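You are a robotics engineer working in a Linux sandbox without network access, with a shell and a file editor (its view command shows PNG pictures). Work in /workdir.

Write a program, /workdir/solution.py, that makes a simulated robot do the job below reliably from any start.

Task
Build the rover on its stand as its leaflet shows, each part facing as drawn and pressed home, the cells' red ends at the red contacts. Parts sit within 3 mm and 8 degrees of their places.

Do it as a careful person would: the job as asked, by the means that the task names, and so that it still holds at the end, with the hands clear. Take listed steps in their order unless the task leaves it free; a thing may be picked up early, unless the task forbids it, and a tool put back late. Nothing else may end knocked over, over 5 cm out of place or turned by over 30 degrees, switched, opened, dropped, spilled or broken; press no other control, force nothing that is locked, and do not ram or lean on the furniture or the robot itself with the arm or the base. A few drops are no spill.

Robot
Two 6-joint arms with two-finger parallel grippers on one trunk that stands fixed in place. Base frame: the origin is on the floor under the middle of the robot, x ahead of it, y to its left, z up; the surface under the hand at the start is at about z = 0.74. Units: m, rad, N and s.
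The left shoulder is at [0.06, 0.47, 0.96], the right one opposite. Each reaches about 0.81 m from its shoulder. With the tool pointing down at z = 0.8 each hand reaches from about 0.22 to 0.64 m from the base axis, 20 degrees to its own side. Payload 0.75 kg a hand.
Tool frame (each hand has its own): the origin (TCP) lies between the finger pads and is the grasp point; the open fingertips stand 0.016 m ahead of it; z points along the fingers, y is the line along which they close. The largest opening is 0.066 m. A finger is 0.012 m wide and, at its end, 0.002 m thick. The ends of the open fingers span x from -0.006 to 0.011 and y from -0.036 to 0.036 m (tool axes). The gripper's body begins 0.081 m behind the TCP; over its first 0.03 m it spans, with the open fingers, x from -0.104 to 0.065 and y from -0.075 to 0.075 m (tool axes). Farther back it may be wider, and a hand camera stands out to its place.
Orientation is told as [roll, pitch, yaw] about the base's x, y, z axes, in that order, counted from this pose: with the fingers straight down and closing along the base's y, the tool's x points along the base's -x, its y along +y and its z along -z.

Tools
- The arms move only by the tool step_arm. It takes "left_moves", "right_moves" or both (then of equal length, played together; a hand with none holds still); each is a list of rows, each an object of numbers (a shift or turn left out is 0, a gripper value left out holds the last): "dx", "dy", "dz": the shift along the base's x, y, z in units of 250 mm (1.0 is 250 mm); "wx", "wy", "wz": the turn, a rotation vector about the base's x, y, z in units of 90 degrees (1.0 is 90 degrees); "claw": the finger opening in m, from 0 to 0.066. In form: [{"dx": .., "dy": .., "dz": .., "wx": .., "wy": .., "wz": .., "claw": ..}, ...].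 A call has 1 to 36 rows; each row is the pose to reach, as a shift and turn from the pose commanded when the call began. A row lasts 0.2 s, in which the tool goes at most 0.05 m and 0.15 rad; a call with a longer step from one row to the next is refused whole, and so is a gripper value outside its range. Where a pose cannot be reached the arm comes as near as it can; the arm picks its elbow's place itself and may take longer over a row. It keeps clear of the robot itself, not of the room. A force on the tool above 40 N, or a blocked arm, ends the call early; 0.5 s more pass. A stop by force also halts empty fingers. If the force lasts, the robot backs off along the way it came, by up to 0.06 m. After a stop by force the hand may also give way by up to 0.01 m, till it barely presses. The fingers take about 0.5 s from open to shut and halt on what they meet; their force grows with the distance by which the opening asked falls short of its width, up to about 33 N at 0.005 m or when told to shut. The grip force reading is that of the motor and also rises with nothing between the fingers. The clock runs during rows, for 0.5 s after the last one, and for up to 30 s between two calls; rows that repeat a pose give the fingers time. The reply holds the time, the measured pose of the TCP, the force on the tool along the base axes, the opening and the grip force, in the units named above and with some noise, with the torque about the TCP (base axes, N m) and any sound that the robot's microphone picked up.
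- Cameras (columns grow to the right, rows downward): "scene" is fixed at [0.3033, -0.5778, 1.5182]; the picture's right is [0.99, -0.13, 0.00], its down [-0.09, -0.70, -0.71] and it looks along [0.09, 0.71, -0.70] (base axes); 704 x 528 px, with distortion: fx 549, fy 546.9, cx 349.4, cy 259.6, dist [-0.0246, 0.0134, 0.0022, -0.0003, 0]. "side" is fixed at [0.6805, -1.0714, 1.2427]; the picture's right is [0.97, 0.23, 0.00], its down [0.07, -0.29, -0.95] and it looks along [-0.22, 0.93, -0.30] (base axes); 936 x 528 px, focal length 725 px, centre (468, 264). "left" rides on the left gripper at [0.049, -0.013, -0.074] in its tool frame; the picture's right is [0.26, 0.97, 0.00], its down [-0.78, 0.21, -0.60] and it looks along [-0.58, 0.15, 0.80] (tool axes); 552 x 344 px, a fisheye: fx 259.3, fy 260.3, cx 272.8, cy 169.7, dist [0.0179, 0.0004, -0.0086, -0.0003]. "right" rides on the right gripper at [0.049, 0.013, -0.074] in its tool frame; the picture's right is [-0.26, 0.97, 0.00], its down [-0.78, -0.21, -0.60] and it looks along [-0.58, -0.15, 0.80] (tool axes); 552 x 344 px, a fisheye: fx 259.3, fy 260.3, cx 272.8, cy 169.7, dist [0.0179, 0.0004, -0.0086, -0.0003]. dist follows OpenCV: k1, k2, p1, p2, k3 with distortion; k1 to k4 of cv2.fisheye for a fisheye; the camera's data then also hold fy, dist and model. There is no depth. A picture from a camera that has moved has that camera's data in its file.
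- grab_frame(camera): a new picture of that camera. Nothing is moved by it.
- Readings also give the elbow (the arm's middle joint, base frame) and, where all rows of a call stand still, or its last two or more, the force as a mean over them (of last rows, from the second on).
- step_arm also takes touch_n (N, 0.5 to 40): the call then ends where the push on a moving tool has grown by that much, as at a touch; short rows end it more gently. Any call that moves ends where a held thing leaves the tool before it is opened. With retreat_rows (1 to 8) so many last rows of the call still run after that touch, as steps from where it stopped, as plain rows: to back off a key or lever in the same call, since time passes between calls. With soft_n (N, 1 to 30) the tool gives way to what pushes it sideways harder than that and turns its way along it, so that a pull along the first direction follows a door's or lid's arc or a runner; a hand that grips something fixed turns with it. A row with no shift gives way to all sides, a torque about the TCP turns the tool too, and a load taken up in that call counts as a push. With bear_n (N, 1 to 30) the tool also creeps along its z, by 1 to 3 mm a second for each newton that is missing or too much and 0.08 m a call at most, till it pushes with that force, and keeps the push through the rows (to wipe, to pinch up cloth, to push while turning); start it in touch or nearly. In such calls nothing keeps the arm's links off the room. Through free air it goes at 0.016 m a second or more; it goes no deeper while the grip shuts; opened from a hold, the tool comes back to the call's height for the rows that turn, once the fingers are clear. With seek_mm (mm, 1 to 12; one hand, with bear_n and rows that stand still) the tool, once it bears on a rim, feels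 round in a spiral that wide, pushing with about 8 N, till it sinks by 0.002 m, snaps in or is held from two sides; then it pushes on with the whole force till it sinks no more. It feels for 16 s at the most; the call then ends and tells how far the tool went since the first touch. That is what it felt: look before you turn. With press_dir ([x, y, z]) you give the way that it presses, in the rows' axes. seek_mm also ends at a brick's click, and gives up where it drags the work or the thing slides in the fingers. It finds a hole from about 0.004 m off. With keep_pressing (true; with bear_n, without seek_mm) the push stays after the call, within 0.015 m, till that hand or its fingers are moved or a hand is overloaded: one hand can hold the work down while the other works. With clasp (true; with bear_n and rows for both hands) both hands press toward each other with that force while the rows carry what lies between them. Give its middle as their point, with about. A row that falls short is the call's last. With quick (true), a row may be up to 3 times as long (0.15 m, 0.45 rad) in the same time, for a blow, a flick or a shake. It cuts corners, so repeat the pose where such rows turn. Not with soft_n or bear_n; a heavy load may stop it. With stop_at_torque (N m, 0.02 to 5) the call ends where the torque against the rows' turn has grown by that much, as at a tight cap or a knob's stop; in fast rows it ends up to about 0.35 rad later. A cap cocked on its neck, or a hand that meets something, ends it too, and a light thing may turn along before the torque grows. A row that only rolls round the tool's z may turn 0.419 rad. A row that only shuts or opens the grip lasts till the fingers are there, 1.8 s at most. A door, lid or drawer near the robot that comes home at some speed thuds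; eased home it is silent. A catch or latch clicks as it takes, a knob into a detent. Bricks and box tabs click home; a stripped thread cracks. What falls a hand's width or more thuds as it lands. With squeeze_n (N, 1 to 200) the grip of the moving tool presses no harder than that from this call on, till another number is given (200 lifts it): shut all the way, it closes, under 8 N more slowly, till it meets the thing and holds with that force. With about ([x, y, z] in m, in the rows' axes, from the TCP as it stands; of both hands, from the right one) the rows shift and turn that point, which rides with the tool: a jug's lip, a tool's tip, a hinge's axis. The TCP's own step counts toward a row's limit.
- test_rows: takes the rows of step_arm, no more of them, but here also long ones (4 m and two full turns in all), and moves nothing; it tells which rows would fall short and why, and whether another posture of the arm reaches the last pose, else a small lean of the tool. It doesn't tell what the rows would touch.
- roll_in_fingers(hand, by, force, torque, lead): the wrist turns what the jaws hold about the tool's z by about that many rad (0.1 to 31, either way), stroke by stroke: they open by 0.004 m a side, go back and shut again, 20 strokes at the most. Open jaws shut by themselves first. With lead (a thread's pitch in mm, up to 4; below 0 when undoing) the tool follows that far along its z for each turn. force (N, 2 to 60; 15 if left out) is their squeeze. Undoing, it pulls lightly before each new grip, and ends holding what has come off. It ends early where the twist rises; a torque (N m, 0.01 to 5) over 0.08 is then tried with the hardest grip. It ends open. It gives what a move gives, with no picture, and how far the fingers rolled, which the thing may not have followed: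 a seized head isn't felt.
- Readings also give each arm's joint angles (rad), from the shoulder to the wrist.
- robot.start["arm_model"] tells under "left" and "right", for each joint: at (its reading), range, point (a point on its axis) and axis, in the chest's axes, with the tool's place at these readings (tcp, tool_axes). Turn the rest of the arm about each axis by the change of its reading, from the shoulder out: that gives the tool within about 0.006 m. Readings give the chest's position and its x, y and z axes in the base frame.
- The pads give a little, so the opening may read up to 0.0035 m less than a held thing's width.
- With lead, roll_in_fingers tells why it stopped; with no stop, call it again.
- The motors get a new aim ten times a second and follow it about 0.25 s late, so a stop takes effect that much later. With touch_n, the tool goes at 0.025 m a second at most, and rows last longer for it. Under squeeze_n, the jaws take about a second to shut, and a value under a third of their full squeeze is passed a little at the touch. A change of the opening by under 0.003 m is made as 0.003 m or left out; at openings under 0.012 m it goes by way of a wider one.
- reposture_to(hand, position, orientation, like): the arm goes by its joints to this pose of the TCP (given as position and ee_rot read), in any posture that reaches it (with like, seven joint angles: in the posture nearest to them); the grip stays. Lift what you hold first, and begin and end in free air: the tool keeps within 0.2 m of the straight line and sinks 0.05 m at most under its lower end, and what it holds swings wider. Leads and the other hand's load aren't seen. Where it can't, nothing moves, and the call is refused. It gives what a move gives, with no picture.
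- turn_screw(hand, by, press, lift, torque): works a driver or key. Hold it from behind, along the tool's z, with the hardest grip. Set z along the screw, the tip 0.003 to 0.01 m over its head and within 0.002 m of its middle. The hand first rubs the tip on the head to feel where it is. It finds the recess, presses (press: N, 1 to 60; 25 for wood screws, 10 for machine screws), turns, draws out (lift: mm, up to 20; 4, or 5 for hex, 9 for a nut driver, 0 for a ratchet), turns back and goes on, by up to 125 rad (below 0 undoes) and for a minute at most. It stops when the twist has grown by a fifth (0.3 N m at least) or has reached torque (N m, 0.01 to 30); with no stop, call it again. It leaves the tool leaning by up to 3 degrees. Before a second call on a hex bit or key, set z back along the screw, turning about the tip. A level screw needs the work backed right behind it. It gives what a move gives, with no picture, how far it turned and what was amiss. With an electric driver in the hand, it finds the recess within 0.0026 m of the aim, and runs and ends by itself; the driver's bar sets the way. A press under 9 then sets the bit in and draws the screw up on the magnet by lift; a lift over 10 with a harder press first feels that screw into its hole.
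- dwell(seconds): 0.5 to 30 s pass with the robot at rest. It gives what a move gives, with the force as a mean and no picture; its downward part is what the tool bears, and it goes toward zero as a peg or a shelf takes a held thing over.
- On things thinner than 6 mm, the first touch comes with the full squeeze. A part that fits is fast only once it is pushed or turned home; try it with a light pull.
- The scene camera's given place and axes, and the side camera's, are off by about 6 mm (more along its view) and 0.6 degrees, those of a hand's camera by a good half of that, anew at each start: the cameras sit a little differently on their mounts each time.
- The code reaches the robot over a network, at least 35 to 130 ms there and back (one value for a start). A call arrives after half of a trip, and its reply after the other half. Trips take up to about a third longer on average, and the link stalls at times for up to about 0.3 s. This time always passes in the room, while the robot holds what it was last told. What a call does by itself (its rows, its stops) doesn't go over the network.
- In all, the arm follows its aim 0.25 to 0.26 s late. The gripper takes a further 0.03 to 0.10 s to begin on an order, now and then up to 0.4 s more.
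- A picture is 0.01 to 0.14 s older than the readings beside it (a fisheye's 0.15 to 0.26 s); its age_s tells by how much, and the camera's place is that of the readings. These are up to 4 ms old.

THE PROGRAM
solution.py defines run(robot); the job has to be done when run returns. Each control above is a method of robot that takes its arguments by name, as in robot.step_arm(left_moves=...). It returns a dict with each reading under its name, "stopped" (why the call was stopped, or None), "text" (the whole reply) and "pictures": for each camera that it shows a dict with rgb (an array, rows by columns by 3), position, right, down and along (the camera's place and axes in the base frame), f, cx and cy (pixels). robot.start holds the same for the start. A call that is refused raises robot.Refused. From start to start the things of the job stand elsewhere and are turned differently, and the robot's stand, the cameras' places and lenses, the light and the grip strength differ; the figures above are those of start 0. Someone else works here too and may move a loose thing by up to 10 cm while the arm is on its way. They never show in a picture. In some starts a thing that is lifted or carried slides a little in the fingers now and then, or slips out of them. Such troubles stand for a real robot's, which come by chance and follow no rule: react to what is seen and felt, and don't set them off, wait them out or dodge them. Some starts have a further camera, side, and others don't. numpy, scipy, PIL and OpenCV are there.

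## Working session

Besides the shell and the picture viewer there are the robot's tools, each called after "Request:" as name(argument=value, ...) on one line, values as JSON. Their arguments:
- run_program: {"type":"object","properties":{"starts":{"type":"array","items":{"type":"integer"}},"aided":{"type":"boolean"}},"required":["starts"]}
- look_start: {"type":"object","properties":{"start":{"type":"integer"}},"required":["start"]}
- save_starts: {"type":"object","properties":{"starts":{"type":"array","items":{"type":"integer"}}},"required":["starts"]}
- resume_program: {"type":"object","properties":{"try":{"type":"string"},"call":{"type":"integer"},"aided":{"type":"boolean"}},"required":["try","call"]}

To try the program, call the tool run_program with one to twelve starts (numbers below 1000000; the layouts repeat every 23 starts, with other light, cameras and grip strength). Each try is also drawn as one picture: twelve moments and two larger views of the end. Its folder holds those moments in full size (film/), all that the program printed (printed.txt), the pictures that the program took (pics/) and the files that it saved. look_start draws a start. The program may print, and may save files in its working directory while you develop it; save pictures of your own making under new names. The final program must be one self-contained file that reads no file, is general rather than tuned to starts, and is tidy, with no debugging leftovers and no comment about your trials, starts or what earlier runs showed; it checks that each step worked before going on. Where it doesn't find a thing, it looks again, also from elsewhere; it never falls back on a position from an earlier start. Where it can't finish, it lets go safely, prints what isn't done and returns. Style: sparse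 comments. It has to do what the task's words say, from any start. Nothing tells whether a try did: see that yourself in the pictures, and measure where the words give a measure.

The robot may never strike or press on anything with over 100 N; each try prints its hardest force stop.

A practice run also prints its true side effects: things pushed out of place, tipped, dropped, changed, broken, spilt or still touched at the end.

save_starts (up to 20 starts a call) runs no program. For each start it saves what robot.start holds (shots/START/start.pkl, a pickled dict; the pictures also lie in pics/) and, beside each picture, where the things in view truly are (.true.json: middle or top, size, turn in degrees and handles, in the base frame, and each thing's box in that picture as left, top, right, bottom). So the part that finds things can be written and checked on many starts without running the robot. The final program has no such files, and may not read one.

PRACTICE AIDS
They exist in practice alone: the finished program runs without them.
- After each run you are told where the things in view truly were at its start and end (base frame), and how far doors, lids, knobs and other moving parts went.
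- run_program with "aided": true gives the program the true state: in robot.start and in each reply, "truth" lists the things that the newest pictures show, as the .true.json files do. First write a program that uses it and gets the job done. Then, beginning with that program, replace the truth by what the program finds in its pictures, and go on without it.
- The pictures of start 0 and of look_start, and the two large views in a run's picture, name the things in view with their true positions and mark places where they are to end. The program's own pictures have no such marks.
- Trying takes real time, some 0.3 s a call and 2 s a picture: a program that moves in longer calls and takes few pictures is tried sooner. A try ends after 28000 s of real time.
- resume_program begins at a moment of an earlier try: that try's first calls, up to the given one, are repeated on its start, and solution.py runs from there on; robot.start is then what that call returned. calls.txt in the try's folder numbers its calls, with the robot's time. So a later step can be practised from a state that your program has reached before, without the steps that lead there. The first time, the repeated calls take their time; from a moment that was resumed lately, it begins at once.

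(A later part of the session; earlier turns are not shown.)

```bash
cd /workdir; cat src/h_search.py src/i_plan.py
```

```text
# ---------------------------------------------------------------- finding parts

LOOKOUTS = [(-90, 110), (-90, 300), (150, 320), (170, 120), (-90, -130), (-70, -340), (190, -340), (190, -130)]
FAINTEST = 0.25


class Missing(Trouble):
    """A part isn't where it was thought to be."""


def visibility(picture, points):
    pixels = picture.project(points)
    return np.mean(picture.inside(pixels) & (sample(picture.backdrop[0], pixels) > np.linalg.norm(points - picture.T[:3, 3], axis=1) - 12))


class Chart:
    """Gathers the hints of several pictures on a grid over the bench."""

    def __init__(self, pictures):
        z, x, y = np.meshgrid((5, 15, 30, 66, 92), np.arange(-216, 341, 4.0), np.arange(-464, 433, 4.0), indexing="ij")
        self.pictures, self.points, self.size, self.rays = pictures, np.c_[x.ravel(), y.ravel(), z.ravel()], z.shape, []
        index = np.flatnonzero((np.abs(self.points[:, :2]) < (125, 60)).all(1) | (self.points[:, 2] < 50))
        self.weight = np.full(len(self.points), 0.4)
        for picture in pictures:
            pixels, reach = picture.project(self.points[index]), np.linalg.norm(self.points[index] - picture.T[:3, 3], axis=1)
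            shown = picture.inside(pixels) & (sample(picture.backdrop[0], pixels) > reach - 15) & (picture.focal[0] / reach > 0.45)
            self.rays.append((index[shown], pixels[shown], np.minimum(picture.focal[0] / reach[shown], 1)))
            self.weight[index[shown]] += self.rays[-1][2]

    def spots(self, kind, taken, count):
        """Places where the pictures agree on a kind's colours, or on unexplained edges; best first."""
        value, points = np.zeros(len(self.points)), self.points
        for picture, (index, pixels, weight) in zip(self.pictures, self.rays):
            hint = picture.hint(kind.keys)
            for shape, T in taken:
                corners = picture.project(apply(T, shape.vertices))
                if picture.inside(corners).any() and np.ptp(corners, axis=0).max() < 400:
                    outline = cv2.convexHull(corners.round().astype(np.int32))
                    cv2.polylines(cv2.fillConvexPoly(hint, outline, 0), [outline], True, 0, 7)
            value[index] += weight * np.sqrt(sample(hint, pixels))
        value = (value / self.weight) ** 2 * (1 - points[:, 2] / 400)
        value = np.ravel([cv2.GaussianBlur(layer, (0, 0), kind.shape.radius / 16 + 0.3) for layer in value.reshape(self.size)])
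        found, top = [], value.max()
        while len(found) < count and value.max() > max(0.15 * top, 0.003):
            found.append(points[value.argmax()])
            value[np.linalg.norm(points[:, :2] - found[-1][:2], axis=1) < kind.shape.radius + 8] = 0
        return found


class Finder(Bench):
    """Finds the parts and keeps track of them."""

    def refreshed(self, picture, *but):
        return picture.posed(picture.T, self.bodies(*but) + picture.hands)

    def witnesses(self, pictures, spot, part):
        """The pictures that show a spot best, with all else that is known drawn in."""
        points = spot + sphere_points(30) * (1, 1, 0.2) * part.shape.radius
        worth = [visibility(p, points) ** 2 * p.focal[0] / np.linalg.norm(spot - p.T[:3, 3]) for p in pictures]
        return [self.refreshed(pictures[k], part) for k in np.argsort(worth)[:-5:-1] if worth[k] > 0.25 * max(worth)]

    def identify(self, part, chart):
        """Searches a chart's pictures for a part."""
        kind, pictures, best = part.kind, chart.pictures, FAINTEST
        taken = [(other.shape, other.T) for other in self.parts if other.T is not None and not other.holder]
        for T in RACKED.get(part.name, ()):
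            spot = apply(T, part.shape.middle)
            views = self.witnesses(pictures, spot, part)
            if views and all(apart(T, other)[0] > 15 for _, other in taken + part.dismissed) and (
                    kind.scorer(views, spot, 10)(T[None], 3)[0] > FAINTEST):
                part.T = T
                return
        for spot in chart.spots(kind, taken + part.dismissed, 6):
            views = self.witnesses(pictures, spot, part)
            if views:
                Ts, scores = kind.guesses(kind.scorer(views, spot, 35), spot, 4 + part.shape.radius / 4)
                if scores[0] > best:
                    part.T, best = Ts[0], scores[0]
                dbg("identify", part.name, spot, scores[:2], len(views))
            if best > 0.8:
                break

    def lost(self):
        return sorted((part for part in self.parts if part.T is None and not part.holder), key=lambda part: list(KINDS).index(part.name))

    def observer(self, spot, distance, **wishes):
        """Brings the hand that has the better view of a spot there."""
        costs = [self.viewpoints(arm, spot, distance, **wishes)[1][0] + 1.5 * self.parked(arm) + 100 * bool(arm.load) for arm in self.arms]
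        arm = self.arms[np.argmin(costs)]
        self.park(self.other(arm))
        self.go_to_view(arm, spot, distance, **wishes)
        return arm

    def survey(self, near=None, pictures=()):
        """Looks for the parts whose place isn't known: round a spot first, then all over the bench."""
        rounds = [(LOOKOUTS, 75), (np.array(LOOKOUTS[::-1]) + (25, 20), 55)]
        if near is not None:
            rounds.insert(0, ([near[:2] + offset for offset in ((0, 40), (0, -40))], 65))
        margin, self.margin = self.margin, 45
        for spots, elevation in rounds:
            pictures = list(pictures)
            for spot in spots:
                try:
                    arm = self.observer(np.r_[spot, 10], 290, elevation=elevation, unlike=[p.T[:3, 3] for p in pictures[-1:]])
                    pictures.append(self.look(arm))
                except Trouble:
                    continue
            for arm in self.arms:
                self.park(arm)
            chart = Chart(pictures + [self.overview()])
            for part in self.lost():
                self.identify(part, chart)
            if not self.lost():
                break
        self.margin = margin

    def examine(self, part):
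        """Looks at a loose part from close by and fixes its pose."""
        spot, part.views = part.middle, []
        for elevation in (70, 45, 50):
            arm = self.observer(spot, 120 + part.shape.radius, elevation=elevation, unlike=[p.T[:3, 3] for p in part.views], but=[part])
            part.views.append(self.look(arm, part))
            if len(part.views) > 1:
                Ts, scores = part.kind.guesses(part.kind.scorer(part.views, spot, 20), spot, 6, [part.T])
                rival = [s for T, s in zip(Ts, scores) if part.kind.gap(Ts[0], T)[1] > 25 * DEG]
                dbg("examine", part.name, scores[:3], rival[:1], part.kind.gap(part.T, Ts[0]))
                if scores[0] > 0.5 and max(rival, default=0) < 0.9 * scores[0]:
                    break
        if scores[0] < FAINTEST:
            part.dismissed = part.dismissed[-2:] + [(part.shape, part.T)]
            raise Missing(f"the {part.name} isn't where it was seen")
        part.T = fit_edges(part.shape, Ts[0], [(p, p.bodies) for p in part.views], belief(3, 6), (6, 4, 2), gap=2)[0]

    @staticmethod
    def match(part, T, picture, shift, turn, R=np.eye(3)):
        """A part's pose in one picture, near T by these errors along the axes R, and the support for it."""
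        shape, middle = part.shape, apply(T, part.shape.middle)
        prior = belief(shift, turn, R)
        support = supporter(shape, [Clues(picture, middle, shape.radius + 3 * np.max(shift))], 1.0 if part.kind.keys else 2.0)

        def score(Ts, spread):
            steps = np.c_[Ts[:, :3, :3] @ shape.middle + Ts[:, :3, 3] - middle, Rotation.from_matrix(Ts[:, :3, :3] @ T[:3, :3].T).as_rotvec()]
            return support(Ts, spread) - 0.01 * ((steps @ prior) * steps).sum(1)

        scale = np.array([1, 0.7, 0.5, 0.3, 0.2])
        Ts, scores = anneal(score, np.array([T] * 3), shape.middle, scale * np.max(shift), scale * np.max(turn), 50)
        lever = np.eye(6)
        lever[:3, 3:] = np.cross(np.eye(3), middle - T[:3, 3]).T
        found, info, (outline,) = fit_edges(shape, Ts[0], [(picture, picture.bodies)], lever.T @ prior @ lever, (5, 3, 2), T, 2)
        dbg_match(part, T, found, picture, outline, scores[0])
        return found, scores[0]


# ---------------------------------------------------------------- planning

HANDOVER, RELAY, SKEW = 6.0, 5.0, 0.14
OPEN, RELEASE, STANDOFF = 9.0, 4.0, 35.0
BACK = pose((0, 0, -STANDOFF))


def hardship(arm, Ts, widths, opening, obstacles, also=()):
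    """How awkward and how tight each tool pose is; inf where it, or it shifted in these ways, can't be taken."""
    shape = Ts.shape[:-2]
    Ts, widths = Ts.reshape(-1, 4, 4), np.broadcast_to(widths, shape).ravel()
    index = np.flatnonzero(Ts[:, 2, 3] - 110 * Ts[:, 2, 2] > 25)
    cost, q = np.full(len(Ts), np.inf), np.zeros((len(Ts), 6))
    q[index], cost[index] = arm.strain(Ts[index])
    for shift in also:
        index = np.flatnonzero(np.isfinite(cost))
        cost[index] += 0.2 * arm.strain(poses(Ts[index, :3, 3] + shift, Ts[index, :3, :3]))[1]
    room = np.full(len(Ts), 5.0)
    for spheres in (lambda k: arm.limb(q[k]), lambda k: hand_at(Ts[k], widths[k] + opening, arm.side), lambda k: hand_at(Ts[k], widths[k], arm.side)):
        index = np.flatnonzero(np.isfinite(cost) & (room > 0))
        for k in np.array_split(index, len(index) // 3000 + 1):
            room[k] = np.minimum(room[k], clearance(obstacles, *spheres(k), 5))
    return (cost + tightness(room)).reshape(shape)


def skewed(Ts, skew):
    """Tool poses turned about their pads, by angles about the vertical and about the level line across the jaws."""
    R = about(2, np.full(Ts.shape[:-2], skew[0] * DEG))
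    if skew[1]:
        across = unit(np.cross(Ts[..., :3, 1], EZ)).reshape(-1, 3)
        R = R @ Rotation.from_rotvec(across * skew[1] * DEG).as_matrix().reshape(R.shape)
    R = R @ Ts[..., :3, :3]
    return poses(Ts[..., :3, :3] @ PAD + Ts[..., :3, 3] - R @ PAD, R)


class Plan:
    """What each grasp of a part costs each arm on the way to a seat, regrasps included."""

    def __init__(self, bench, part, seat):
        self.bench, self.part, self.seat = bench, part, seat
        self.kind, self.grasps = part.kind, part.kind.grasps
        self.values = {arm: self.seating(arm, self.grasps.Ts, self.grasps.widths).min(1) for arm in bench.arms}
        self.sweeps = 0

    def seating(self, arm, Gs, widths):
        """The cost of seating the part with each grasp, in each of its like poses."""
        seat = self.seat
        Ts = seat.T @ self.kind.symmetries @ Gs[:, None]
        lever = np.cross(Ts[..., :3, :3] @ PAD + Ts[..., :3, 3] - seat.T[:3, 3], seat.push)
        lean = np.arccos(np.clip(Ts[..., :3, 2] @ seat.push, -1, 1))
        cost = 0.1 * np.abs((lever * Ts[..., :3, 1]).sum(-1)) + 0.04 * length(lever) + (lean / (48 * DEG)) ** 2
        return cost + hardship(arm, Ts, widths[:, None], RELEASE, self.bench.obstacles(self.part), [-(seat.depth + 25) * seat.push])

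    def worth(self, arm):
        return self.values[arm] + self.grasps.costs

    def takers(self, arm, G, width):
        """Grasps with which the other arm could take the part over: costs, indices and poses in the part's frame."""
        taker, grasps, symmetries = self.bench.other(arm), self.grasps, self.kind.symmetries
        index = grasps.best(self.worth(taker), 600 // len(symmetries))
        index = np.union1d(index, np.argsort(self.worth(taker))[:600 // len(symmetries)])
        Gs, index = (symmetries @ grasps.Ts[index, None]).reshape(-1, 4, 4), index.repeat(len(symmetries))
        facing = Gs[:, :3, 2] @ G[:3, 2]
        cost = HANDOVER + self.worth(taker)[index] + 1.5 * (1 + facing) ** 2
        keep = np.flatnonzero(np.isfinite(cost) & (facing < 0.3))
        keep = keep[np.argsort(cost[keep])[:250]]
        mine, sizes = hand_at(np.array([G, G]), np.array([width - 2, width + RELEASE]), arm.side)
        room = sphere_gap(*hand_at(Gs[keep], grasps.widths[index[keep]] + OPEN / 2, taker.side), mine.reshape(-1, 3), np.tile(sizes, 2) + 2)
        cost = cost[keep] + tightness(room / 3)
        order = np.argsort(cost)[:np.isfinite(cost).sum()]
        return cost[order], index[keep[order]], Gs[keep[order]]

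    def lying_value(self):
        return RELAY + min((self.worth(arm) + self.grasps.laying).min() for arm in self.values)

    def sweep(self, favourites):
        """Allows for one more regrasp."""
        lying, updates = self.lying_value(), {}
        for arm, values in self.values.items():
            updates[arm] = np.minimum(values, lying + self.grasps.laying)
            spread = self.grasps.best(self.grasps.costs + self.grasps.laying, 24)
            for k in np.union1d(self.grasps.best(favourites[arm], 24), spread):
                if updates[arm][k] > HANDOVER + self.worth(self.bench.other(arm)).min():
                    updates[arm][k] = self.takers(arm, self.grasps.Ts[k], self.grasps.widths[k])[0].min(initial=updates[arm][k])
        self.values, self.sweeps = updates, self.sweeps + 1

    def picking(self, arm, T, index, skew=(0, 0)):
        """Tool poses that take the part from pose T with these grasps, and their costs."""
        Ts = skewed(T @ self.kind.symmetries @ self.grasps.Ts[index, None], skew)
        cost = hardship(arm, Ts, self.grasps.widths[index, None], OPEN + 0.3 * np.abs(skew).sum(), self.bench.obstacles(self.part), [25 * EZ])
        return Ts, cost + 1 + Ts[..., 2, 2] + SKEW * np.abs(skew) @ (1, 1.5)

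    def clear_way(self, arm, T, width):
        Ts = np.array([T @ pose((0, 0, -STANDOFF * k)) for k in (0.3, 0.6, 1)])
        return np.isfinite(hardship(arm, Ts, width, OPEN, self.bench.obstacles(self.part))).all()

    def picks(self):
        """The ways to pick the part up, best first: arm, grasp, its like pose and its skew."""
        everything, found = np.arange(len(self.grasps.Ts)), []
        for skews in ([(0, 0)], [(15, 0), (-15, 0), (0, 12), (0, -12)], [(a, b) for a in (-30, 0, 30) for b in (-24, 0, 24) if a or b]):
            if min((cost.min() for *_, cost in found), default=np.inf) > 2.5:
                found += [(arm, skew, self.picking(arm, self.part.T, everything, skew)[1]) for arm in self.values for skew in skews]
        favourites = {arm: np.min([cost.min(1) for other, _, cost in found if other is arm], 0) + self.grasps.costs for arm in self.values}
        least = min(favourites[arm].min() for arm in self.values) + min(self.worth(arm).min() for arm in self.values)
        while self.sweeps < 3 and min((favourites[arm] + self.values[arm]).min() for arm in self.values) > least + RELAY * (self.sweeps + 1) + 3 * self.sweeps:
            self.sweep(favourites)
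        ways = []
        for arm, skew, cost in found:
            total = cost.min(1) + self.worth(arm)
            ways += [(total[k], arm, k, cost[k].argmin(), skew) for k in self.grasps.best(total, 12)]
        for total, arm, k, like, skew in sorted(ways, key=lambda way: way[0]):
            G = self.kind.symmetries[like] @ self.grasps.Ts[k]
            if self.clear_way(arm, skewed(self.part.T @ G, skew), self.grasps.widths[k]):
                dbg("pick", self.part.name, arm.name, "total %.1f value %.1f" % (total, self.values[arm][k]), "sweeps", self.sweeps, skew, self.grasps.widths[k], G[:3, 2], apply(G, PAD))
                yield arm, G, self.grasps.widths[k], skew

    def meetings(self, arm, G, width):
        """Poses of the part in the air at which the other arm can take it, with that arm's grasp; best first."""
        taker, obstacles, found = self.bench.other(arm), self.bench.obstacles(self.part), []
        costs, index, Gs = self.takers(arm, G, width)
        middle = (arm.chain.shoulder + taker.chain.shoulder) / 2 * (1, 1, 0)
        Ts = poses(middle + RANDOM.uniform((230, -200, 70), (380, 200, 260), (6000, 3)), Rotation.random(6000, random_state=RANDOM).as_matrix())
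        Ts = Ts @ pose(-apply(G, PAD))
        own = arm.strain(Ts @ G)[1] + (Ts @ G)[:, 2, 3] / 200
        Ts, own = Ts[np.isfinite(own)], own[np.isfinite(own)]
        for k in np.sort(np.unique(self.grasps.family[index], return_index=True)[1])[:6]:
            wide = self.grasps.widths[index[k]]
            cost = costs[k] + own + taker.strain(Ts @ Gs[k])[1] + taker.strain(Ts @ Gs[k] @ BACK)[1]
            some = np.argsort(cost)[:min(60, np.isfinite(cost).sum())]
            for hand, grasp, gap in ((arm, G, width), (taker, Gs[k], wide)):
                centres, radii = hand_at(Ts[some] @ grasp, gap + OPEN, hand.side)
                cost[some] += tightness(clearance(obstacles, centres, radii + 25) / 10) + hardship(hand, Ts[some] @ grasp @ BACK, gap, OPEN, obstacles)
            found += [(cost[j], Ts[j], Gs[k], wide) for j in some if np.isfinite(cost[j])]
        return sorted(found, key=lambda way: way[0])

    def relays(self, arm, G, width):
        """Poses on the mat in which to leave the part for a better grasp, with their costs; best first."""
        kind, obstacles = self.kind, self.bench.obstacles(self.part)
        spots = RANDOM.uniform((-175, -370, 0), (250, 370, 0), (900, 3))
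        others = [body for body in obstacles if body[0] is not BENCH]
        spots = spots[clearance(others, spots[:, None] + 5 * EZ, np.ones(1), 80) > self.part.shape.radius + 8]
        Ts = poses(spots[RANDOM.integers(len(spots), size=3000)], about(2, RANDOM.uniform(0, 2 * np.pi, 3000))) @ kind.lying
        Ts = Ts @ kind.symmetries[RANDOM.integers(len(kind.symmetries), size=len(Ts))]
        cost = hardship(arm, Ts @ G, width, OPEN, obstacles, [40 * EZ])
        Ts, cost = Ts[np.isfinite(cost)][:300], cost[np.isfinite(cost)][:300]
        onward = np.full(len(Ts), np.inf)
        for taker in self.values:
            index = self.grasps.best(self.worth(taker) + self.grasps.laying, 12)
            tools = Ts[:, None, None] @ kind.symmetries @ self.grasps.Ts[index, None]
            rough = taker.strain(tools)[1] + 2 * (1 + tools[..., 2, 2]) + np.where(tools[..., 2, 2] < -0.6, 0, np.inf)
            rough = (rough.min(2) + self.worth(taker)[index]).min(1, initial=np.inf)
            for j in np.argsort(cost + rough)[:min(12, np.isfinite(rough).sum())]:
                onward[j] = min(onward[j], (self.picking(taker, Ts[j], index)[1].min(1) + self.worth(taker)[index]).min())
        cost = RELAY + cost + onward
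        return [(cost[j], Ts[j]) for j in np.argsort(cost)[:np.isfinite(cost).sum()] if self.clear_way(arm, Ts[j] @ G, width)]
```

```bash
cd /workdir; cat src/d_vis.py; cat V.py; cat t_data.py
```

```text
# ---------------------------------------------------------------- pictures

class Picture:
    """A camera picture; T is the camera's pose in whatever frame the caller works in."""

    def __init__(self, data):
        self.rgb = data["rgb"]
        self.focal = np.array([data["f"], data.get("fy", data["f"])])
        self.centre = np.array([data["cx"], data["cy"]])
        self.dist = np.array(data.get("dist", np.zeros(5)), float)
        self.fisheye = data.get("model") == "fisheye"
        u, _, v = np.linalg.svd(np.array([data["right"], data["down"], data["along"]]).T)
        self.T = pose(np.array(data["position"]) * 1000, u @ v)
        self.size = np.array(self.rgb.shape[1::-1])
        self.smooth = cv2.GaussianBlur(self.rgb.astype(np.float32), (0, 0), 0.6)
        self.grey = np.array([125, 120, 125], np.float32)
        self.bodies, self.hands, self.layers = [], [], {}

    def posed(self, T, bodies):
        """The same picture with its camera's pose and the bodies known to be in it."""
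        other = copy.copy(self)
        for cached in ("backdrop", "clues"):
            vars(other).pop(cached, None)
        other.T, other.bodies = T, bodies
        if T is not self.T:
            other.layers = {}
            other.balance()
        return other

    def balance(self):
        """Takes the white balance from where the mat should show."""
        points = np.array([(x, y, 0) for x in range(-180, 401, 20) for y in range(-380, 381, 20)], float)
        points = points[self.inside(self.project(points), 10)]
        colour = cast(self.bodies, self.T[:3, 3], unit(points - self.T[:3, 3]))[1]
        points = points[colour == COLOUR_NAMES.index("mat")]
        if len(points) >= 25:
            self.grey = np.median(sample(self.smooth, self.project(points)), 0)

    def backdrop(self):
        """Depth and colour of the known bodies at each pixel."""
        u, v = np.meshgrid(*(np.arange(0.5, n, 2) for n in self.size))
        pixels, rays = np.c_[u.ravel(), v.ravel()], None
        depth, colour = np.where(self.inside(pixels, 1), np.float32(5000), 0), np.full(u.size, -1, np.int8)
        for shape, T in self.bodies:
            if (shape, T.tobytes()) not in self.layers:
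                rays = self.rays(pixels) if rays is None else rays
                d, c, _, body = cast([(shape, T)], self.T[:3, 3], rays)
                self.layers[shape, T.tobytes()] = np.flatnonzero(body == 0), d[body == 0].astype(np.float32), c[body == 0].astype(np.int8)
            index, d, c = self.layers[shape, T.tobytes()]
            nearer = d < depth[index]
            depth[index[nearer]], colour[index[nearer]] = d[nearer], c[nearer]
        return [x.reshape(u.shape).repeat(2, 0).repeat(2, 1)[:self.size[1], :self.size[0]] for x in (depth, colour)]

    def clues(self):
        return Clues(self, self.T[:3, 3] + self.T[:3, 2], 1000)

    def hint(self, colours):
        """Where the picture shows these colours, or without any, edges, that nothing known explains."""
        known = cv2.erode((self.backdrop[1] >= 0).astype(np.uint8), np.ones((7, 7))) > 0
        if colours:
            return np.max([self.clues.favour(COLOUR_NAMES.index(c)) for c in colours], 0).clip(0) * known
        edges = np.linalg.norm(cv2.GaussianBlur(self.clues.edges, (0, 0), 1.5), axis=2)
        plain = (self.clues.favour(COLOUR_NAMES.index("grey")) > -0.7) & known
        return cv2.GaussianBlur((edges - 0.15).clip(0) * plain, (0, 0), 3)

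    def tones(self, rgb):
        """Brightness and two hue coordinates, measured against the mat."""
        x = rgb / self.grey
        mean = x.mean(-1)
        return np.stack([np.log(mean + 0.12), (x[..., 0] - x[..., 1]) / (mean + 0.25),
                         ((x[..., 0] + x[..., 1]) / 2 - x[..., 2]) / (mean + 0.25)], -1)

    def project(self, points):
        x, y, z = ((np.atleast_2d(points) - self.T[:3, 3]) @ self.T[:3, :3]).T
        d = self.dist
        if self.fisheye:
            r = np.maximum(np.hypot(x, y), 1e-9)
            a = np.minimum(np.arctan2(r, z), 1.6)
            s = a * (1 + a * a * (d[0] + a * a * (d[1] + a * a * (d[2] + a * a * d[3])))) / r
            s = np.where(a < 1.3, s, 3 / r)
            return np.c_[x * s, y * s] * self.focal + self.centre
        x, y = np.clip(np.array([x, y]) / np.maximum(z, 1e-3), -1.5, 1.5)
        r2 = x * x + y * y
        s = 1 + r2 * (d[0] + r2 * (d[1] + r2 * d[4]))
        return np.c_[x * s + 2 * d[2] * x * y + d[3] * (r2 + 2 * x * x),
                     y * s + 2 * d[3] * x * y + d[2] * (r2 + 2 * y * y)] * self.focal + self.centre

    def rays(self, pixels):
        x, y = ((np.atleast_2d(pixels) - self.centre) / self.focal).T
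        d = self.dist
        if self.fisheye:
            r = np.maximum(np.hypot(x, y), 1e-9)
            a = r
            for _ in range(5):
                a = r / (1 + a * a * (d[0] + a * a * (d[1] + a * a * (d[2] + a * a * d[3]))))
            return np.c_[x * np.sin(a) / r, y * np.sin(a) / r, np.cos(a)] @ self.T[:3, :3].T
        u, v = x, y
        for _ in range(5):
            r2 = u * u + v * v
            s = 1 + r2 * (d[0] + r2 * (d[1] + r2 * d[4]))
            u, v = ((x - 2 * d[2] * u * v - d[3] * (r2 + 2 * u * u)) / s,
                    (y - 2 * d[3] * u * v - d[2] * (r2 + 2 * v * v)) / s)
        return unit(np.c_[u, v, np.ones_like(u)]) @ self.T[:3, :3].T

    def inside(self, pixels, margin=3):
        ok = ((pixels >= margin) & (pixels <= self.size - 1 - margin)).all(-1)
        if self.fisheye:
            ok &= np.linalg.norm(pixels - self.centre, axis=-1) < 0.485 * self.size[0] - margin
        return ok

    def on_plane(self, pixels, z):
        rays = self.rays(pixels)
        return self.T[:3, 3] + rays * ((z - self.T[2, 3]) / np.minimum(rays[:, 2], -1e-3))[:, None]


def likeness(tones, colours):
    """How well each row of tones suits that row's colour, from 0 to 1."""
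    z = (tones - TONE_MEANS[colours][:, None]) @ TONE_SCALES[colours]
    return 1 / (1 + ((z * z) @ (1 / 9, 1 / 14, 1 / 24)) ** 2)


def density(tones, colour):
    z = (tones - TONE_MEANS[colour].astype(np.float32)) @ TONE_SCALES[colour].astype(np.float32)
    x = 1 / (1 + np.einsum("...i,...i->...", z, z) / 5)
    return (x * x) ** 2 * np.float32(np.linalg.det(TONE_SCALES[colour]))


def sample(image, pixels):
    flat = pixels.reshape(-1, 2).astype(np.float32)
    padded = np.resize(flat, (len(flat) // 512 + 1, 512, 2))
    values = cv2.remap(image, padded, None, cv2.INTER_LINEAR, borderMode=cv2.BORDER_REPLICATE)
    return values.reshape(-1, *image.shape[2:])[:len(flat)].reshape(*pixels.shape[:-1], *image.shape[2:])


class Outline:
    """The edge points of a body that a picture should show, with their matches in it."""

    def __init__(self, picture, shape, T, others=(), gap=3.0):
        self.picture = picture
        eye = picture.T[:3, 3]
        local = shape.points - apply(inv(T), eye)
        facing = (shape.normals * local[:, None]).sum(2) < 0
        reach = np.linalg.norm(local, axis=1)
        index = np.flatnonzero((shape.sharp | (facing[:, 0] != facing[:, 1]))
                               & (shape.lot * gap < shape.spacing * picture.focal[0] / reach))
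        X = apply(T, shape.points[index])
        pixels = picture.project(X)
        along = picture.project(X + 0.1 * shape.tangents[index] @ T[:3, :3].T) - pixels
        keep = picture.inside(pixels) & (np.linalg.norm(along, axis=1) * reach[index] > 0.03 * picture.focal[0])
        index, pixels, across = index[keep], pixels[keep], unit(along[keep])[:, ::-1] * (1, -1)
        probes = pixels + np.array([-0.12, 0.12, -1.8, 1.8])[:, None, None] * across
        hits = cast([(shape, T), *others], eye, picture.rays(probes.reshape(-1, 2)))
        depth, colour, normal, body = (h.reshape(4, len(index), *h.shape[1:]) for h in hits)
        depth = np.minimum(depth, 1e5)
        step = np.abs(depth[0] - depth[1]) > 1.5 + reach[index] * 0.005
        keep = ((np.abs(depth[:2].min(0) - reach[index]) < 0.5 + reach[index] * 0.006)
                & ((colour[0] != colour[1]) | step | ((normal[0] * normal[1]).sum(1) < 0.75))
                & ~(colour == COLOUR_NAMES.index("blind")).any(0))
        clean = [(colour[k] == colour[k + 2]) & (((normal[k] * normal[k + 2]).sum(1) > 0.5) | (body[k] < 0)) for k in (0, 1)]
        self.index, self.pixels, self.across = index[keep], pixels[keep], across[keep]
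        self.points = shape.points[self.index]
        self.sides = colour[:2, keep].T
        self.upward = normal[:2, keep, 2].T
        self.clean = (clean[0] & clean[1])[keep]

    def match(self, width):
        """Looks across each edge point for the likeliest colour steps."""
        pace = 0.5 if width <= 4 else 1.0
        offsets = np.arange(-width - 3, width + 3.01, pace)
        grid = self.pixels[:, None] + offsets[None, :, None] * self.across[:, None]
        along = (self.across[:, ::-1] * (1, -1))[:, None]
        profile = sum(sample(self.picture.smooth, grid + k * along) for k in (-1.2, 0, 1.2)) / 3
        k = int(1 / pace)
        slope = np.zeros_like(profile)
        slope[:, k:-k] = profile[:, 2 * k:] - profile[:, :-2 * k]
        size = np.linalg.norm(slope, axis=2)
        before, after = np.roll(size, 1, 1), np.roll(size, -1, 1)
        peak = (size > before) & (size >= after) & (np.abs(offsets) <= width)
        fine = offsets + pace * 0.5 * (before - after) / np.minimum(before + after - 2 * size, -1e-6)
        score = peak * self.plausible(profile, size, 2 * k)
        best = np.argsort(-score, 1)[:, :5]
        self.offsets, self.scores = np.take_along_axis(fine, best, 1), np.take_along_axis(score, best, 1)
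        self.offsets[self.scores <= 0] = 0
        self.scores *= np.where(self.clean, 1, 0.3)[:, None]
        return self

    def plausible(self, profile, size, k):
        tones = self.picture.tones(profile)
        near, far = np.roll(tones, k, 1), np.roll(tones, -k, 1)
        a, b = self.sides.T
        fits = []
        for own, other, here in ((a, b, near), (b, a, far)):
            known = likeness(here, own)
            rival = likeness(here, other)
            fits.append(np.where((own < 0)[:, None], 0.8 - 0.7 * rival, known / np.maximum(known + 0.5 * rival * (own != other)[:, None], 0.7)))
        return fits[0] * fits[1] * np.where(a == b, 0.4, 1.5)[:, None] * size ** 2 / (size ** 2 + 12 ** 2)

    def linear(self, T):
        """Where the points lie across their edges at pose T, and how that changes with a nudge."""
        X = apply(T, self.points)
        pixels = self.picture.project(X)
        gradient = np.stack([((self.picture.project(X + 0.01 * e) - pixels) * self.across).sum(1) * 100
                             for e in (EX, EY, EZ)], 1)
        return ((pixels - self.pixels) * self.across).sum(1), np.c_[gradient, np.cross(X - T[:3, 3], gradient)]

    def assign(self, now, sigma):
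        """Weight and residual of each point, its matches weighed by how near they lie."""
        gaps = self.offsets - now[:, None]
        w = self.scores * np.exp(-0.5 * (gaps / sigma) ** 2)
        total = w.sum(1)
        return total / (total + 0.15), (w * gaps).sum(1) / (total + 1e-9)


def belief(shift, turn, R=np.eye(3)):
    """Information matrix for standard errors in mm and degrees along the axes R."""
    blocks = [R @ np.diag(1 / np.broadcast_to(s, 3) ** 2.0) @ R.T for s in (np.array(shift), np.array(turn) * DEG)]
    return np.block([[blocks[0], np.zeros((3, 3))], [np.zeros((3, 3)), blocks[1]]])


def fit_edges(shape, T, views, prior, widths=(8, 4, 2), anchor=None, gap=3.0, slack=(0.6, 0.3), rim=False):
    """Fits a body's pose to (picture, other bodies) views; gives the pose, its information and the outlines.

    slack is how far the views may disagree, in mm and degrees; with rim only clear silhouette edges count."""
    anchor = T if anchor is None else anchor
    slack = belief(*slack) if len(views) > 1 else belief(0.02, 0.01)
    own = [T] * len(views)
    for width in widths:
        outlines = [Outline(p, shape, A, others, gap).match(width) for (p, others), A in zip(views, own)]
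        for o in outlines if rim else ():
            o.scores *= (o.sides[:, :1] != o.sides[:, 1:]) * (o.scores > 0.3)
        lines = [o.linear(A) for o, A in zip(outlines, own)]
        offsets, steps = [between(T, A) for A in own], [np.zeros(6)] * len(views)
        held = prior @ between(T, anchor)
        for sigma in np.geomspace(width * 0.6, max(width * 0.15, 0.45), 8):
            info, pull, terms = np.zeros((6, 6)), held, []
            for outline, (now, J), offset, step in zip(outlines, lines, offsets, steps):
                w, r = outline.assign(now + J @ step, sigma)
                w = w / (1.0 + sigma ** 2)
                H = (J.T * w) @ J
                b, G = J.T @ (w * r) + H @ step, np.linalg.inv(H + slack)
                info, pull = info + slack @ G @ H, pull + slack @ G @ (b + H @ offset)
                terms.append((G, b - slack @ offset))
            common = np.linalg.solve(info + prior, pull)
            steps = [G @ (b + slack @ common) for G, b in terms]
        T, own = nudged(T, common), [nudged(A, step) for A, step in zip(own, steps)]
        for outline, (now, J), step in zip(outlines, lines, steps):
            outline.weights, outline.residuals = outline.assign(now + J @ step, 0.7)
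    return T, (info + info.T) / 2, outlines


# ---------------------------------------------------------------- pose search

def sphere_points(n):
    z, a = 1 - (np.arange(n) + 0.5) * 2 / n, np.arange(n) * 2.399963
    return np.c_[np.sqrt(1 - z * z) * np.cos(a), np.sqrt(1 - z * z) * np.sin(a), z]


class Looks:
    """Samples of a shape's faces and edges as they show from each of many directions."""

    DIRECTIONS, FACES, EDGES = sphere_points(200), 80, 60

    def __init__(self, shape):
        n = len(self.DIRECTIONS)
        self.shape, self.ready = shape, np.zeros(n, bool)
        self.points = np.zeros((n, self.FACES + 2 * self.EDGES, 3), np.float32)
        self.colours, self.area, self.length = np.zeros((n, self.FACES), int), np.zeros(n), np.zeros(n)
        self.usual_area, self.usual_length = 1.5 * shape.half @ np.roll(shape.half, 1), 5 * shape.half.sum()

    def index(self, directions):
        index = (directions @ self.DIRECTIONS.T).argmax(1)
        for k in np.unique(index[~self.ready[index]]):
            self.draw(k)
        return index

    def draw(self, k):
        shape, R = self.shape, swing(EZ, self.DIRECTIONS[k])
        eye = shape.middle + R[:, 2] * (120 + 3 * shape.radius)
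        flat = (shape.vertices - shape.middle) @ R[:, :2]
        low, size = flat.min(0), np.ptp(flat, axis=0)
        lattice = (np.arange(600)[:, None] * (0.754878, 0.569840)) % 1
        rays = unit(shape.middle + (low + lattice * size) @ R[:, :2].T - eye)
        depth, which, _ = shape.cast(eye, rays)
        hit = np.flatnonzero(which >= 0)
        faces = np.resize(hit, self.FACES)
        to = shape.points - eye
        facing = (shape.normals * to[:, None]).sum(2) < 0
        weight = np.where(facing[:, 0] != facing[:, 1], 1, 0.5 * (shape.sharp & facing[:, 0]))
        weight = weight * np.linalg.norm(np.cross(shape.tangents, R[:, 2]), axis=1)
        edges = np.flatnonzero(shape.lot < weight)
        edges = edges[shape.cast(eye, unit(to[edges]))[0] > np.linalg.norm(to[edges], axis=1) - 0.5]
        self.area[k], self.length[k] = size.prod() * len(hit) / 600, len(edges) * shape.spacing
        edges = edges[np.linspace(0, len(edges) - 1, self.EDGES).astype(int)]
        self.points[k] = np.vstack([eye + rays[faces] * depth[faces, None], shape.points[edges],
                                    shape.points[edges] + 0.5 * shape.tangents[edges]])
        self.colours[k], self.ready[k] = shape.colours[which[faces]], True


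class Clues:
    """What speaks for a body near a spot in a picture: colours and edges that the known bodies don't explain."""

    def __init__(self, picture, spot, radius):
        self.picture, self.maps = picture, {}
        self.scale = picture.focal[0] / np.linalg.norm(spot - picture.T[:3, 3])
        centre, half = picture.project(spot)[0], 1.3 * radius * self.scale + 8
        self.low = np.clip(centre - half, 0, picture.size - 8).astype(int)
        self.high = np.clip(centre + half, self.low + 8, picture.size).astype(int)
        window = np.s_[self.low[1]:self.high[1], self.low[0]:self.high[0]]
        self.depth, known = (x[window] for x in picture.backdrop)
        self.rgb = picture.smooth[window]
        self.tones = picture.tones(self.rgb)
        self.usual = 0.02
        for colour, name in enumerate(COLOUR_NAMES):
            here = cv2.blur((known == colour).astype(np.float32), (5, 5))
            self.usual = self.usual + (np.minimum(2 * here, 1) * 0.6 + (0.1 if name == "mat" else 0.01)) * density(self.tones, colour)
        gx, gy = (cv2.Sobel(self.rgb, -1, *d, scale=1 / 8) for d in ((1, 0), (0, 1)))
        xx, yy, xy = (gx * gx).sum(2), (gy * gy).sum(2), (gx * gy).sum(2)
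        floor = 6 + 6 * np.percentile(xx + yy, 35)
        drawn = cv2.morphologyEx(known.astype(np.uint8), cv2.MORPH_GRADIENT, np.ones((5, 5))) > 0
        self.edges = np.stack([yy - xx, -2 * xy], -1) * (np.where(drawn, np.float32(0.3), 1) / (xx + yy + floor))[..., None]

    def favour(self, colour):
        p = density(self.tones, colour)
        return (p - self.usual) / (p + self.usual)

    def blurred(self, colours, blur):
        if (colours, blur) not in self.maps:
            maps = np.dstack([self.favour(c) for c in colours] + [self.edges * np.float32(np.hypot(1, blur / 2))])
            self.maps[colours, blur] = cv2.GaussianBlur(maps, (0, 0), blur)
        return self.maps[colours, blur]

    def scores(self, looks, Ts, spread):
        """Colour and edge support for each pose, about 1 at best; spread is the poses' error in mm."""
        colours = np.unique(looks.shape.colours)
        maps = self.blurred(tuple(colours), 2.0 ** np.clip(np.round(np.log2(0.5 * spread * self.scale)), -1, 3))
        eye, R, p = self.picture.T[:3, 3], Ts[:, :3, :3], Ts[:, :3, 3]
        index = looks.index(np.einsum("hji,hj->hi", R, eye - p) - looks.shape.middle)
        points = looks.points[index] @ R.transpose(0, 2, 1) + p[:, None]
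        pixels = self.picture.project(points.reshape(-1, 3)).reshape(len(Ts), -1, 2) - self.low
        n, m = looks.FACES, looks.FACES + looks.EDGES
        at = np.clip(pixels[:, :m] + 0.5, 0, self.high - self.low - 1)
        u, v = at.astype(int).transpose(2, 0, 1)
        shown = (length(at - pixels[:, :m]) < 2) & (self.depth[v, u] > length(points[:, :m] - eye) - 3 - spread)
        faces = maps[v[:, :n], u[:, :n], np.searchsorted(colours, looks.colours[index])]
        dx, dy = unit(pixels[:, m:] - pixels[:, n:m]).transpose(2, 0, 1)
        edges = maps[v[:, n:], u[:, n:], -2] * (dx * dx - dy * dy) + maps[v[:, n:], u[:, n:], -1] * 2 * dx * dy
        return ((faces * shown[:, :n]).mean(1) * looks.area[index] / looks.usual_area,
                ((edges - 0.15) * shown[:, n:]).mean(1) * looks.length[index] / looks.usual_length)


def jittered(Ts, centre, shift, turn, copies):
    """Copies of each pose, moved at random about a point of the body; the first copy stays."""
    size = RANDOM.uniform(0.3, 1, (len(Ts), copies, 2, 1)) * (RANDOM.random((len(Ts), copies, 2, 1)) < 0.8)
    size[:, 0] = 0
    steps = RANDOM.normal(size=(len(Ts), copies, 2, 3)) * size
    R = Rotation.from_rotvec((steps[:, :, 1] * turn).reshape(-1, 3)).as_matrix().reshape(len(Ts), copies, 3, 3) @ Ts[:, None, :3, :3]
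    return poses((Ts[:, :3, :3] @ centre + Ts[:, :3, 3])[:, None] + steps[:, :, 0] * shift - R @ centre, R)


def anneal(score, Ts, centre, shifts, turns, copies=24):
    """Lets each pose climb score(poses, spread) in ever smaller random steps; the best comes first."""
    for shift, turn in zip(shifts, turns):
        tried = jittered(Ts, centre, shift, turn * DEG, copies)
        scores = score(tried.reshape(-1, 4, 4), np.max(shift)).reshape(len(Ts), copies)
        Ts = tried[np.arange(len(Ts)), scores.argmax(1)]
    order = np.argsort(-scores.max(1))
    return Ts[order], scores.max(1)[order]
import pickle,json,time,sys,glob,os,re
for _f in sorted(glob.glob('/workdir/src/*.py')): exec(compile(open(_f).read(),_f,'exec'))
def dbg(*a): print(*a)
def dbg_match(*a): pass
np.set_printoptions(precision=2,suppress=True,linewidth=170)
def start(s): return pickle.load(open(f'/workdir/shots/{s}/start.pkl','rb'))
def gam(rgb,g=.65): return (255*(rgb/255.)**g).astype(np.uint8)
def overlay(p,outlines,sc=3,box=None,g=.65):
    im=cv2.resize(gam(p.rgb,g),None,fx=sc,fy=sc,interpolation=cv2.INTER_CUBIC)
    for o in outlines:
        w=getattr(o,'weights',np.ones(len(o.pixels)))
        for (u,v),a in zip(o.pixels,w): cv2.circle(im,(int(((u+.5)*sc-.5)*16),int(((v+.5)*sc-.5)*16)),13,(0,255,0) if a>.4 else (255,0,255),-1,cv2.LINE_AA,4)
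    if box is not None: im=im[max(0,int(box[1]*sc)):int(box[3]*sc),max(0,int(box[0]*sc)):int(box[2]*sc)]
    return im
def around(p,shape,T,size=300,outl=None,pad=1.15,text='',draw=True):
    X=apply(T,shape.middle); c=p.project(X)[0]; r=pad*shape.radius*p.focal[0]/np.linalg.norm(X-p.T[:3,3])+4; k=size/(2*r)
    M=np.array([[k,0,size/2-k*c[0]],[0,k,size/2-k*c[1]]]); im=cv2.warpAffine(gam(p.rgb),M,(size,size),flags=cv2.INTER_CUBIC)
    if draw:
        o=outl or Outline(p,shape,T,[b for b in p.bodies if b[0] is not shape or apart(b[1],T)[0]>8],max(1.5,5/k)); w=getattr(o,'weights',np.ones(len(o.pixels)))
        for uv,a in zip(o.pixels@M[:,:2].T+M[:,2],w): cv2.circle(im,tuple((uv*16).astype(int)),13,(0,255,0) if a>.4 else (255,0,255),-1,cv2.LINE_AA,4)
    if text: cv2.putText(im,text,(3,14),0,.45,(0,0,0),3); cv2.putText(im,text,(3,14),0,.45,(255,255,0),1)
    return im
def sheet(ims,nc,out='/workdir/tmp/a.png'):
    H=max(i.shape[0] for i in ims); W=max(i.shape[1] for i in ims)
    ims=[np.pad(i,((0,H-i.shape[0]),(0,W-i.shape[1]),(0,0))) for i in ims]
    while len(ims)%nc: ims.append(ims[0]*0)
    cv2.imwrite(out,np.vstack([np.hstack(ims[i:i+nc]) for i in range(0,len(ims),nc)])[...,::-1])
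def truth0(s):
    T={}
    for f in glob.glob(f'/workdir/shots/{s%23}/pics/000_*.true.json'):
        for t in json.load(open(f))['things']: T[(t['name'],tuple(t['centre']))]=t
    return list(T.values())
def centre(s):
    w=min([t['centre'] for t in truth0(s) if t['name']=='rover wheel'],key=lambda c:c[1])
    return np.array([w[0]*1000-93,w[1]*1000-172,740])
def ang(step): return np.array(step)*[1,1,1,57.3,57.3,57.3]
class Replay:
    def __init__(s,run):
        D=s.D=pickle.load(open(f'/workdir/runs/{run}/log.pkl','rb')); s.dz=pose((0,0,-2.4*run.startswith('010'))); s.log=D['log']; s.n=int(run.split('start')[1]); s.c=centre(s.n); s.cal=[]
        for k,a in enumerate(D['arms']):
            c=Calibration(Chain(2*k-1,a['shoulder'],a['heading'])); S=a['sightings']; c.add(*S[0]); c.sightings=list(S[:-1]); c.add(*S[-1]); c.add(*c.sightings.pop()); s.cal.append(c)
        T=D['easel']; s.fixed=STATION+[(LEAFLET,T),(LEAFLET_FOOT,T@inv(LEAFLET_LEAN))]
        s.racked=[(CELL,pose((-115.7+40*k,159.8,4))) for k in range(2)]+[(WHEEL,pose((92.2,171+46*k,31))) for k in range(4)]
    def pic(s,i,extra=[]):
        e=s.log[i]; p=Picture(e['data']); tools=[s.dz@c.predict(q)[0] for c,q in zip(s.cal,e['q'])]
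        k={'left':0,'right':1}.get(e['cam']); T=s.dz@s.D['scene'] if k is None else tools[k]@s.D['arms'][k]['mount']
        p.hands=[(finger_shape(round(g) or -2),t) for g,t in zip(e['gap'],tools)]
        return p.posed(T,s.fixed+s.racked+extra+p.hands)
CELL,WHEEL=Shape(cell()),Shape(wheel())
NAMES={'rover computer':'computer','rover heat sink':'heat sink','motor board':'motor board','rover fuse':'fuse','rover lamp':'lamp','laser scanner':'scanner','camera mast':'mast','range sensor':'range sensor','rover bumper':'bumper','rover wheel':'wheel','rover cell':'cell'}
def groups(R):
    G={}
    for i,e in enumerate(R.log):
        if isinstance(e['tag'],tuple) and e['tag'][0] in NAMES: G.setdefault((NAMES[e['tag'][0]],tuple(e['tag'][1])),[]).append(i)
    return G
import pickle, time
LOG = []
_pic = Link.picture
def run(robot):
    t0 = time.process_time()
    parts = [Part("cell", cell()) for _ in range(2)] + [Part("wheel", wheel()) for _ in range(4)]
    for k, p in enumerate(parts):
        p.T = pose((-114.8 + 40 * k, 160.9, 4)) if k < 2 else pose((93.5, 172 + 46 * (k - 2), 31))
    b = Bench(robot, parts)
    T0 = robot.start["truth"]
    def picture(self, camera):
        r = self.robot.grab_frame(camera=camera)
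        LOG.append(dict(cam=camera, data=r["pictures"][camera], truth=r.get("truth"), q=[a.q for a in b.arms], gap=[a.gap for a in b.arms], tag=TAG[0]))
        return Picture(r["pictures"][camera])
    Link.picture = picture
    TAG = ["setup"]
    try:
        b.set_up()
        print("setup t", b.link.reply["t"], "cpu %.1f" % (time.process_time() - t0), [len(a.calibration.sightings) for a in b.arms], b.easel[0][1][:3, 3].round())
        eyes = []
        TAG[0] = "survey"
        for arm, spots in zip(b.arms, ([(130, 130), (100, 330), (-100, 280)], [(-90, -150), (150, -130), (150, -330), (-70, -330)])):
            for x, y in spots:
                b.go_to_view(arm, (x, y, 10), 290, elevation=75)
                b.look(arm)
            b.park(arm)
        b.overview()
        things = {}
        for e in LOG:
            for t in e["truth"] or []:
                things[t["name"], tuple(t["centre"])] = t
        w = min([t["centre"] for t in things.values() if t["name"] == "rover wheel"], key=lambda c: c[1])
        c = np.array([w[0] * 1000 - 93, w[1] * 1000 - 172, 740])
        todo = [(t["name"], np.array(t["centre"]) * 1000 - c) for t in things.values() if "wheel" not in t["name"] and "cell" not in t["name"]]
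        todo += [("cells", np.array([-95., 161, 24])), ("wheels", np.array([93., 195, 60])), ("chassis", np.array([0., 30, 95])), ("chassis", np.array([0., -30, 95]))]
        todo.sort(key=lambda t: t[1][1])
        last = None
        for name, X in todo:
            costs = [np.min(b.viewpoints(a, X, 140)[1], initial=99) for a in b.arms]
            arm = b.arms[int(np.argmin(costs))]
            if name == "chassis": arm = b.arms[int(X[1] < 0)]
            if last and last is not arm: b.park(last)
            last = arm; eyes = []; TAG[0] = (name, X)
            for el in (65, 45, 50):
                try:
                    b.go_to_view(arm, X, 170 if name[-4:] in ("mast", "uter", "mper") else 135, elevation=el, unlike=eyes)
                    eyes.append(b.look(arm).T[:3, 3])
                except Trouble as e: print(name, e)
        print("end t", b.link.reply["t"], "cpu %.1f" % (time.process_time() - t0), [len(a.calibration.sightings) for a in b.arms])
    finally:
        pickle.dump(dict(log=LOG, start={k: v for k, v in robot.start.items() if k != "pictures"}, easel=b.easel[0][1], scene=b.scene_camera,
                         arms=[dict(mount=a.mount, shoulder=a.chain.shoulder, heading=a.chain.heading, sightings=a.calibration.sightings) for a in b.arms]), open("log.pkl", "wb"))
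```

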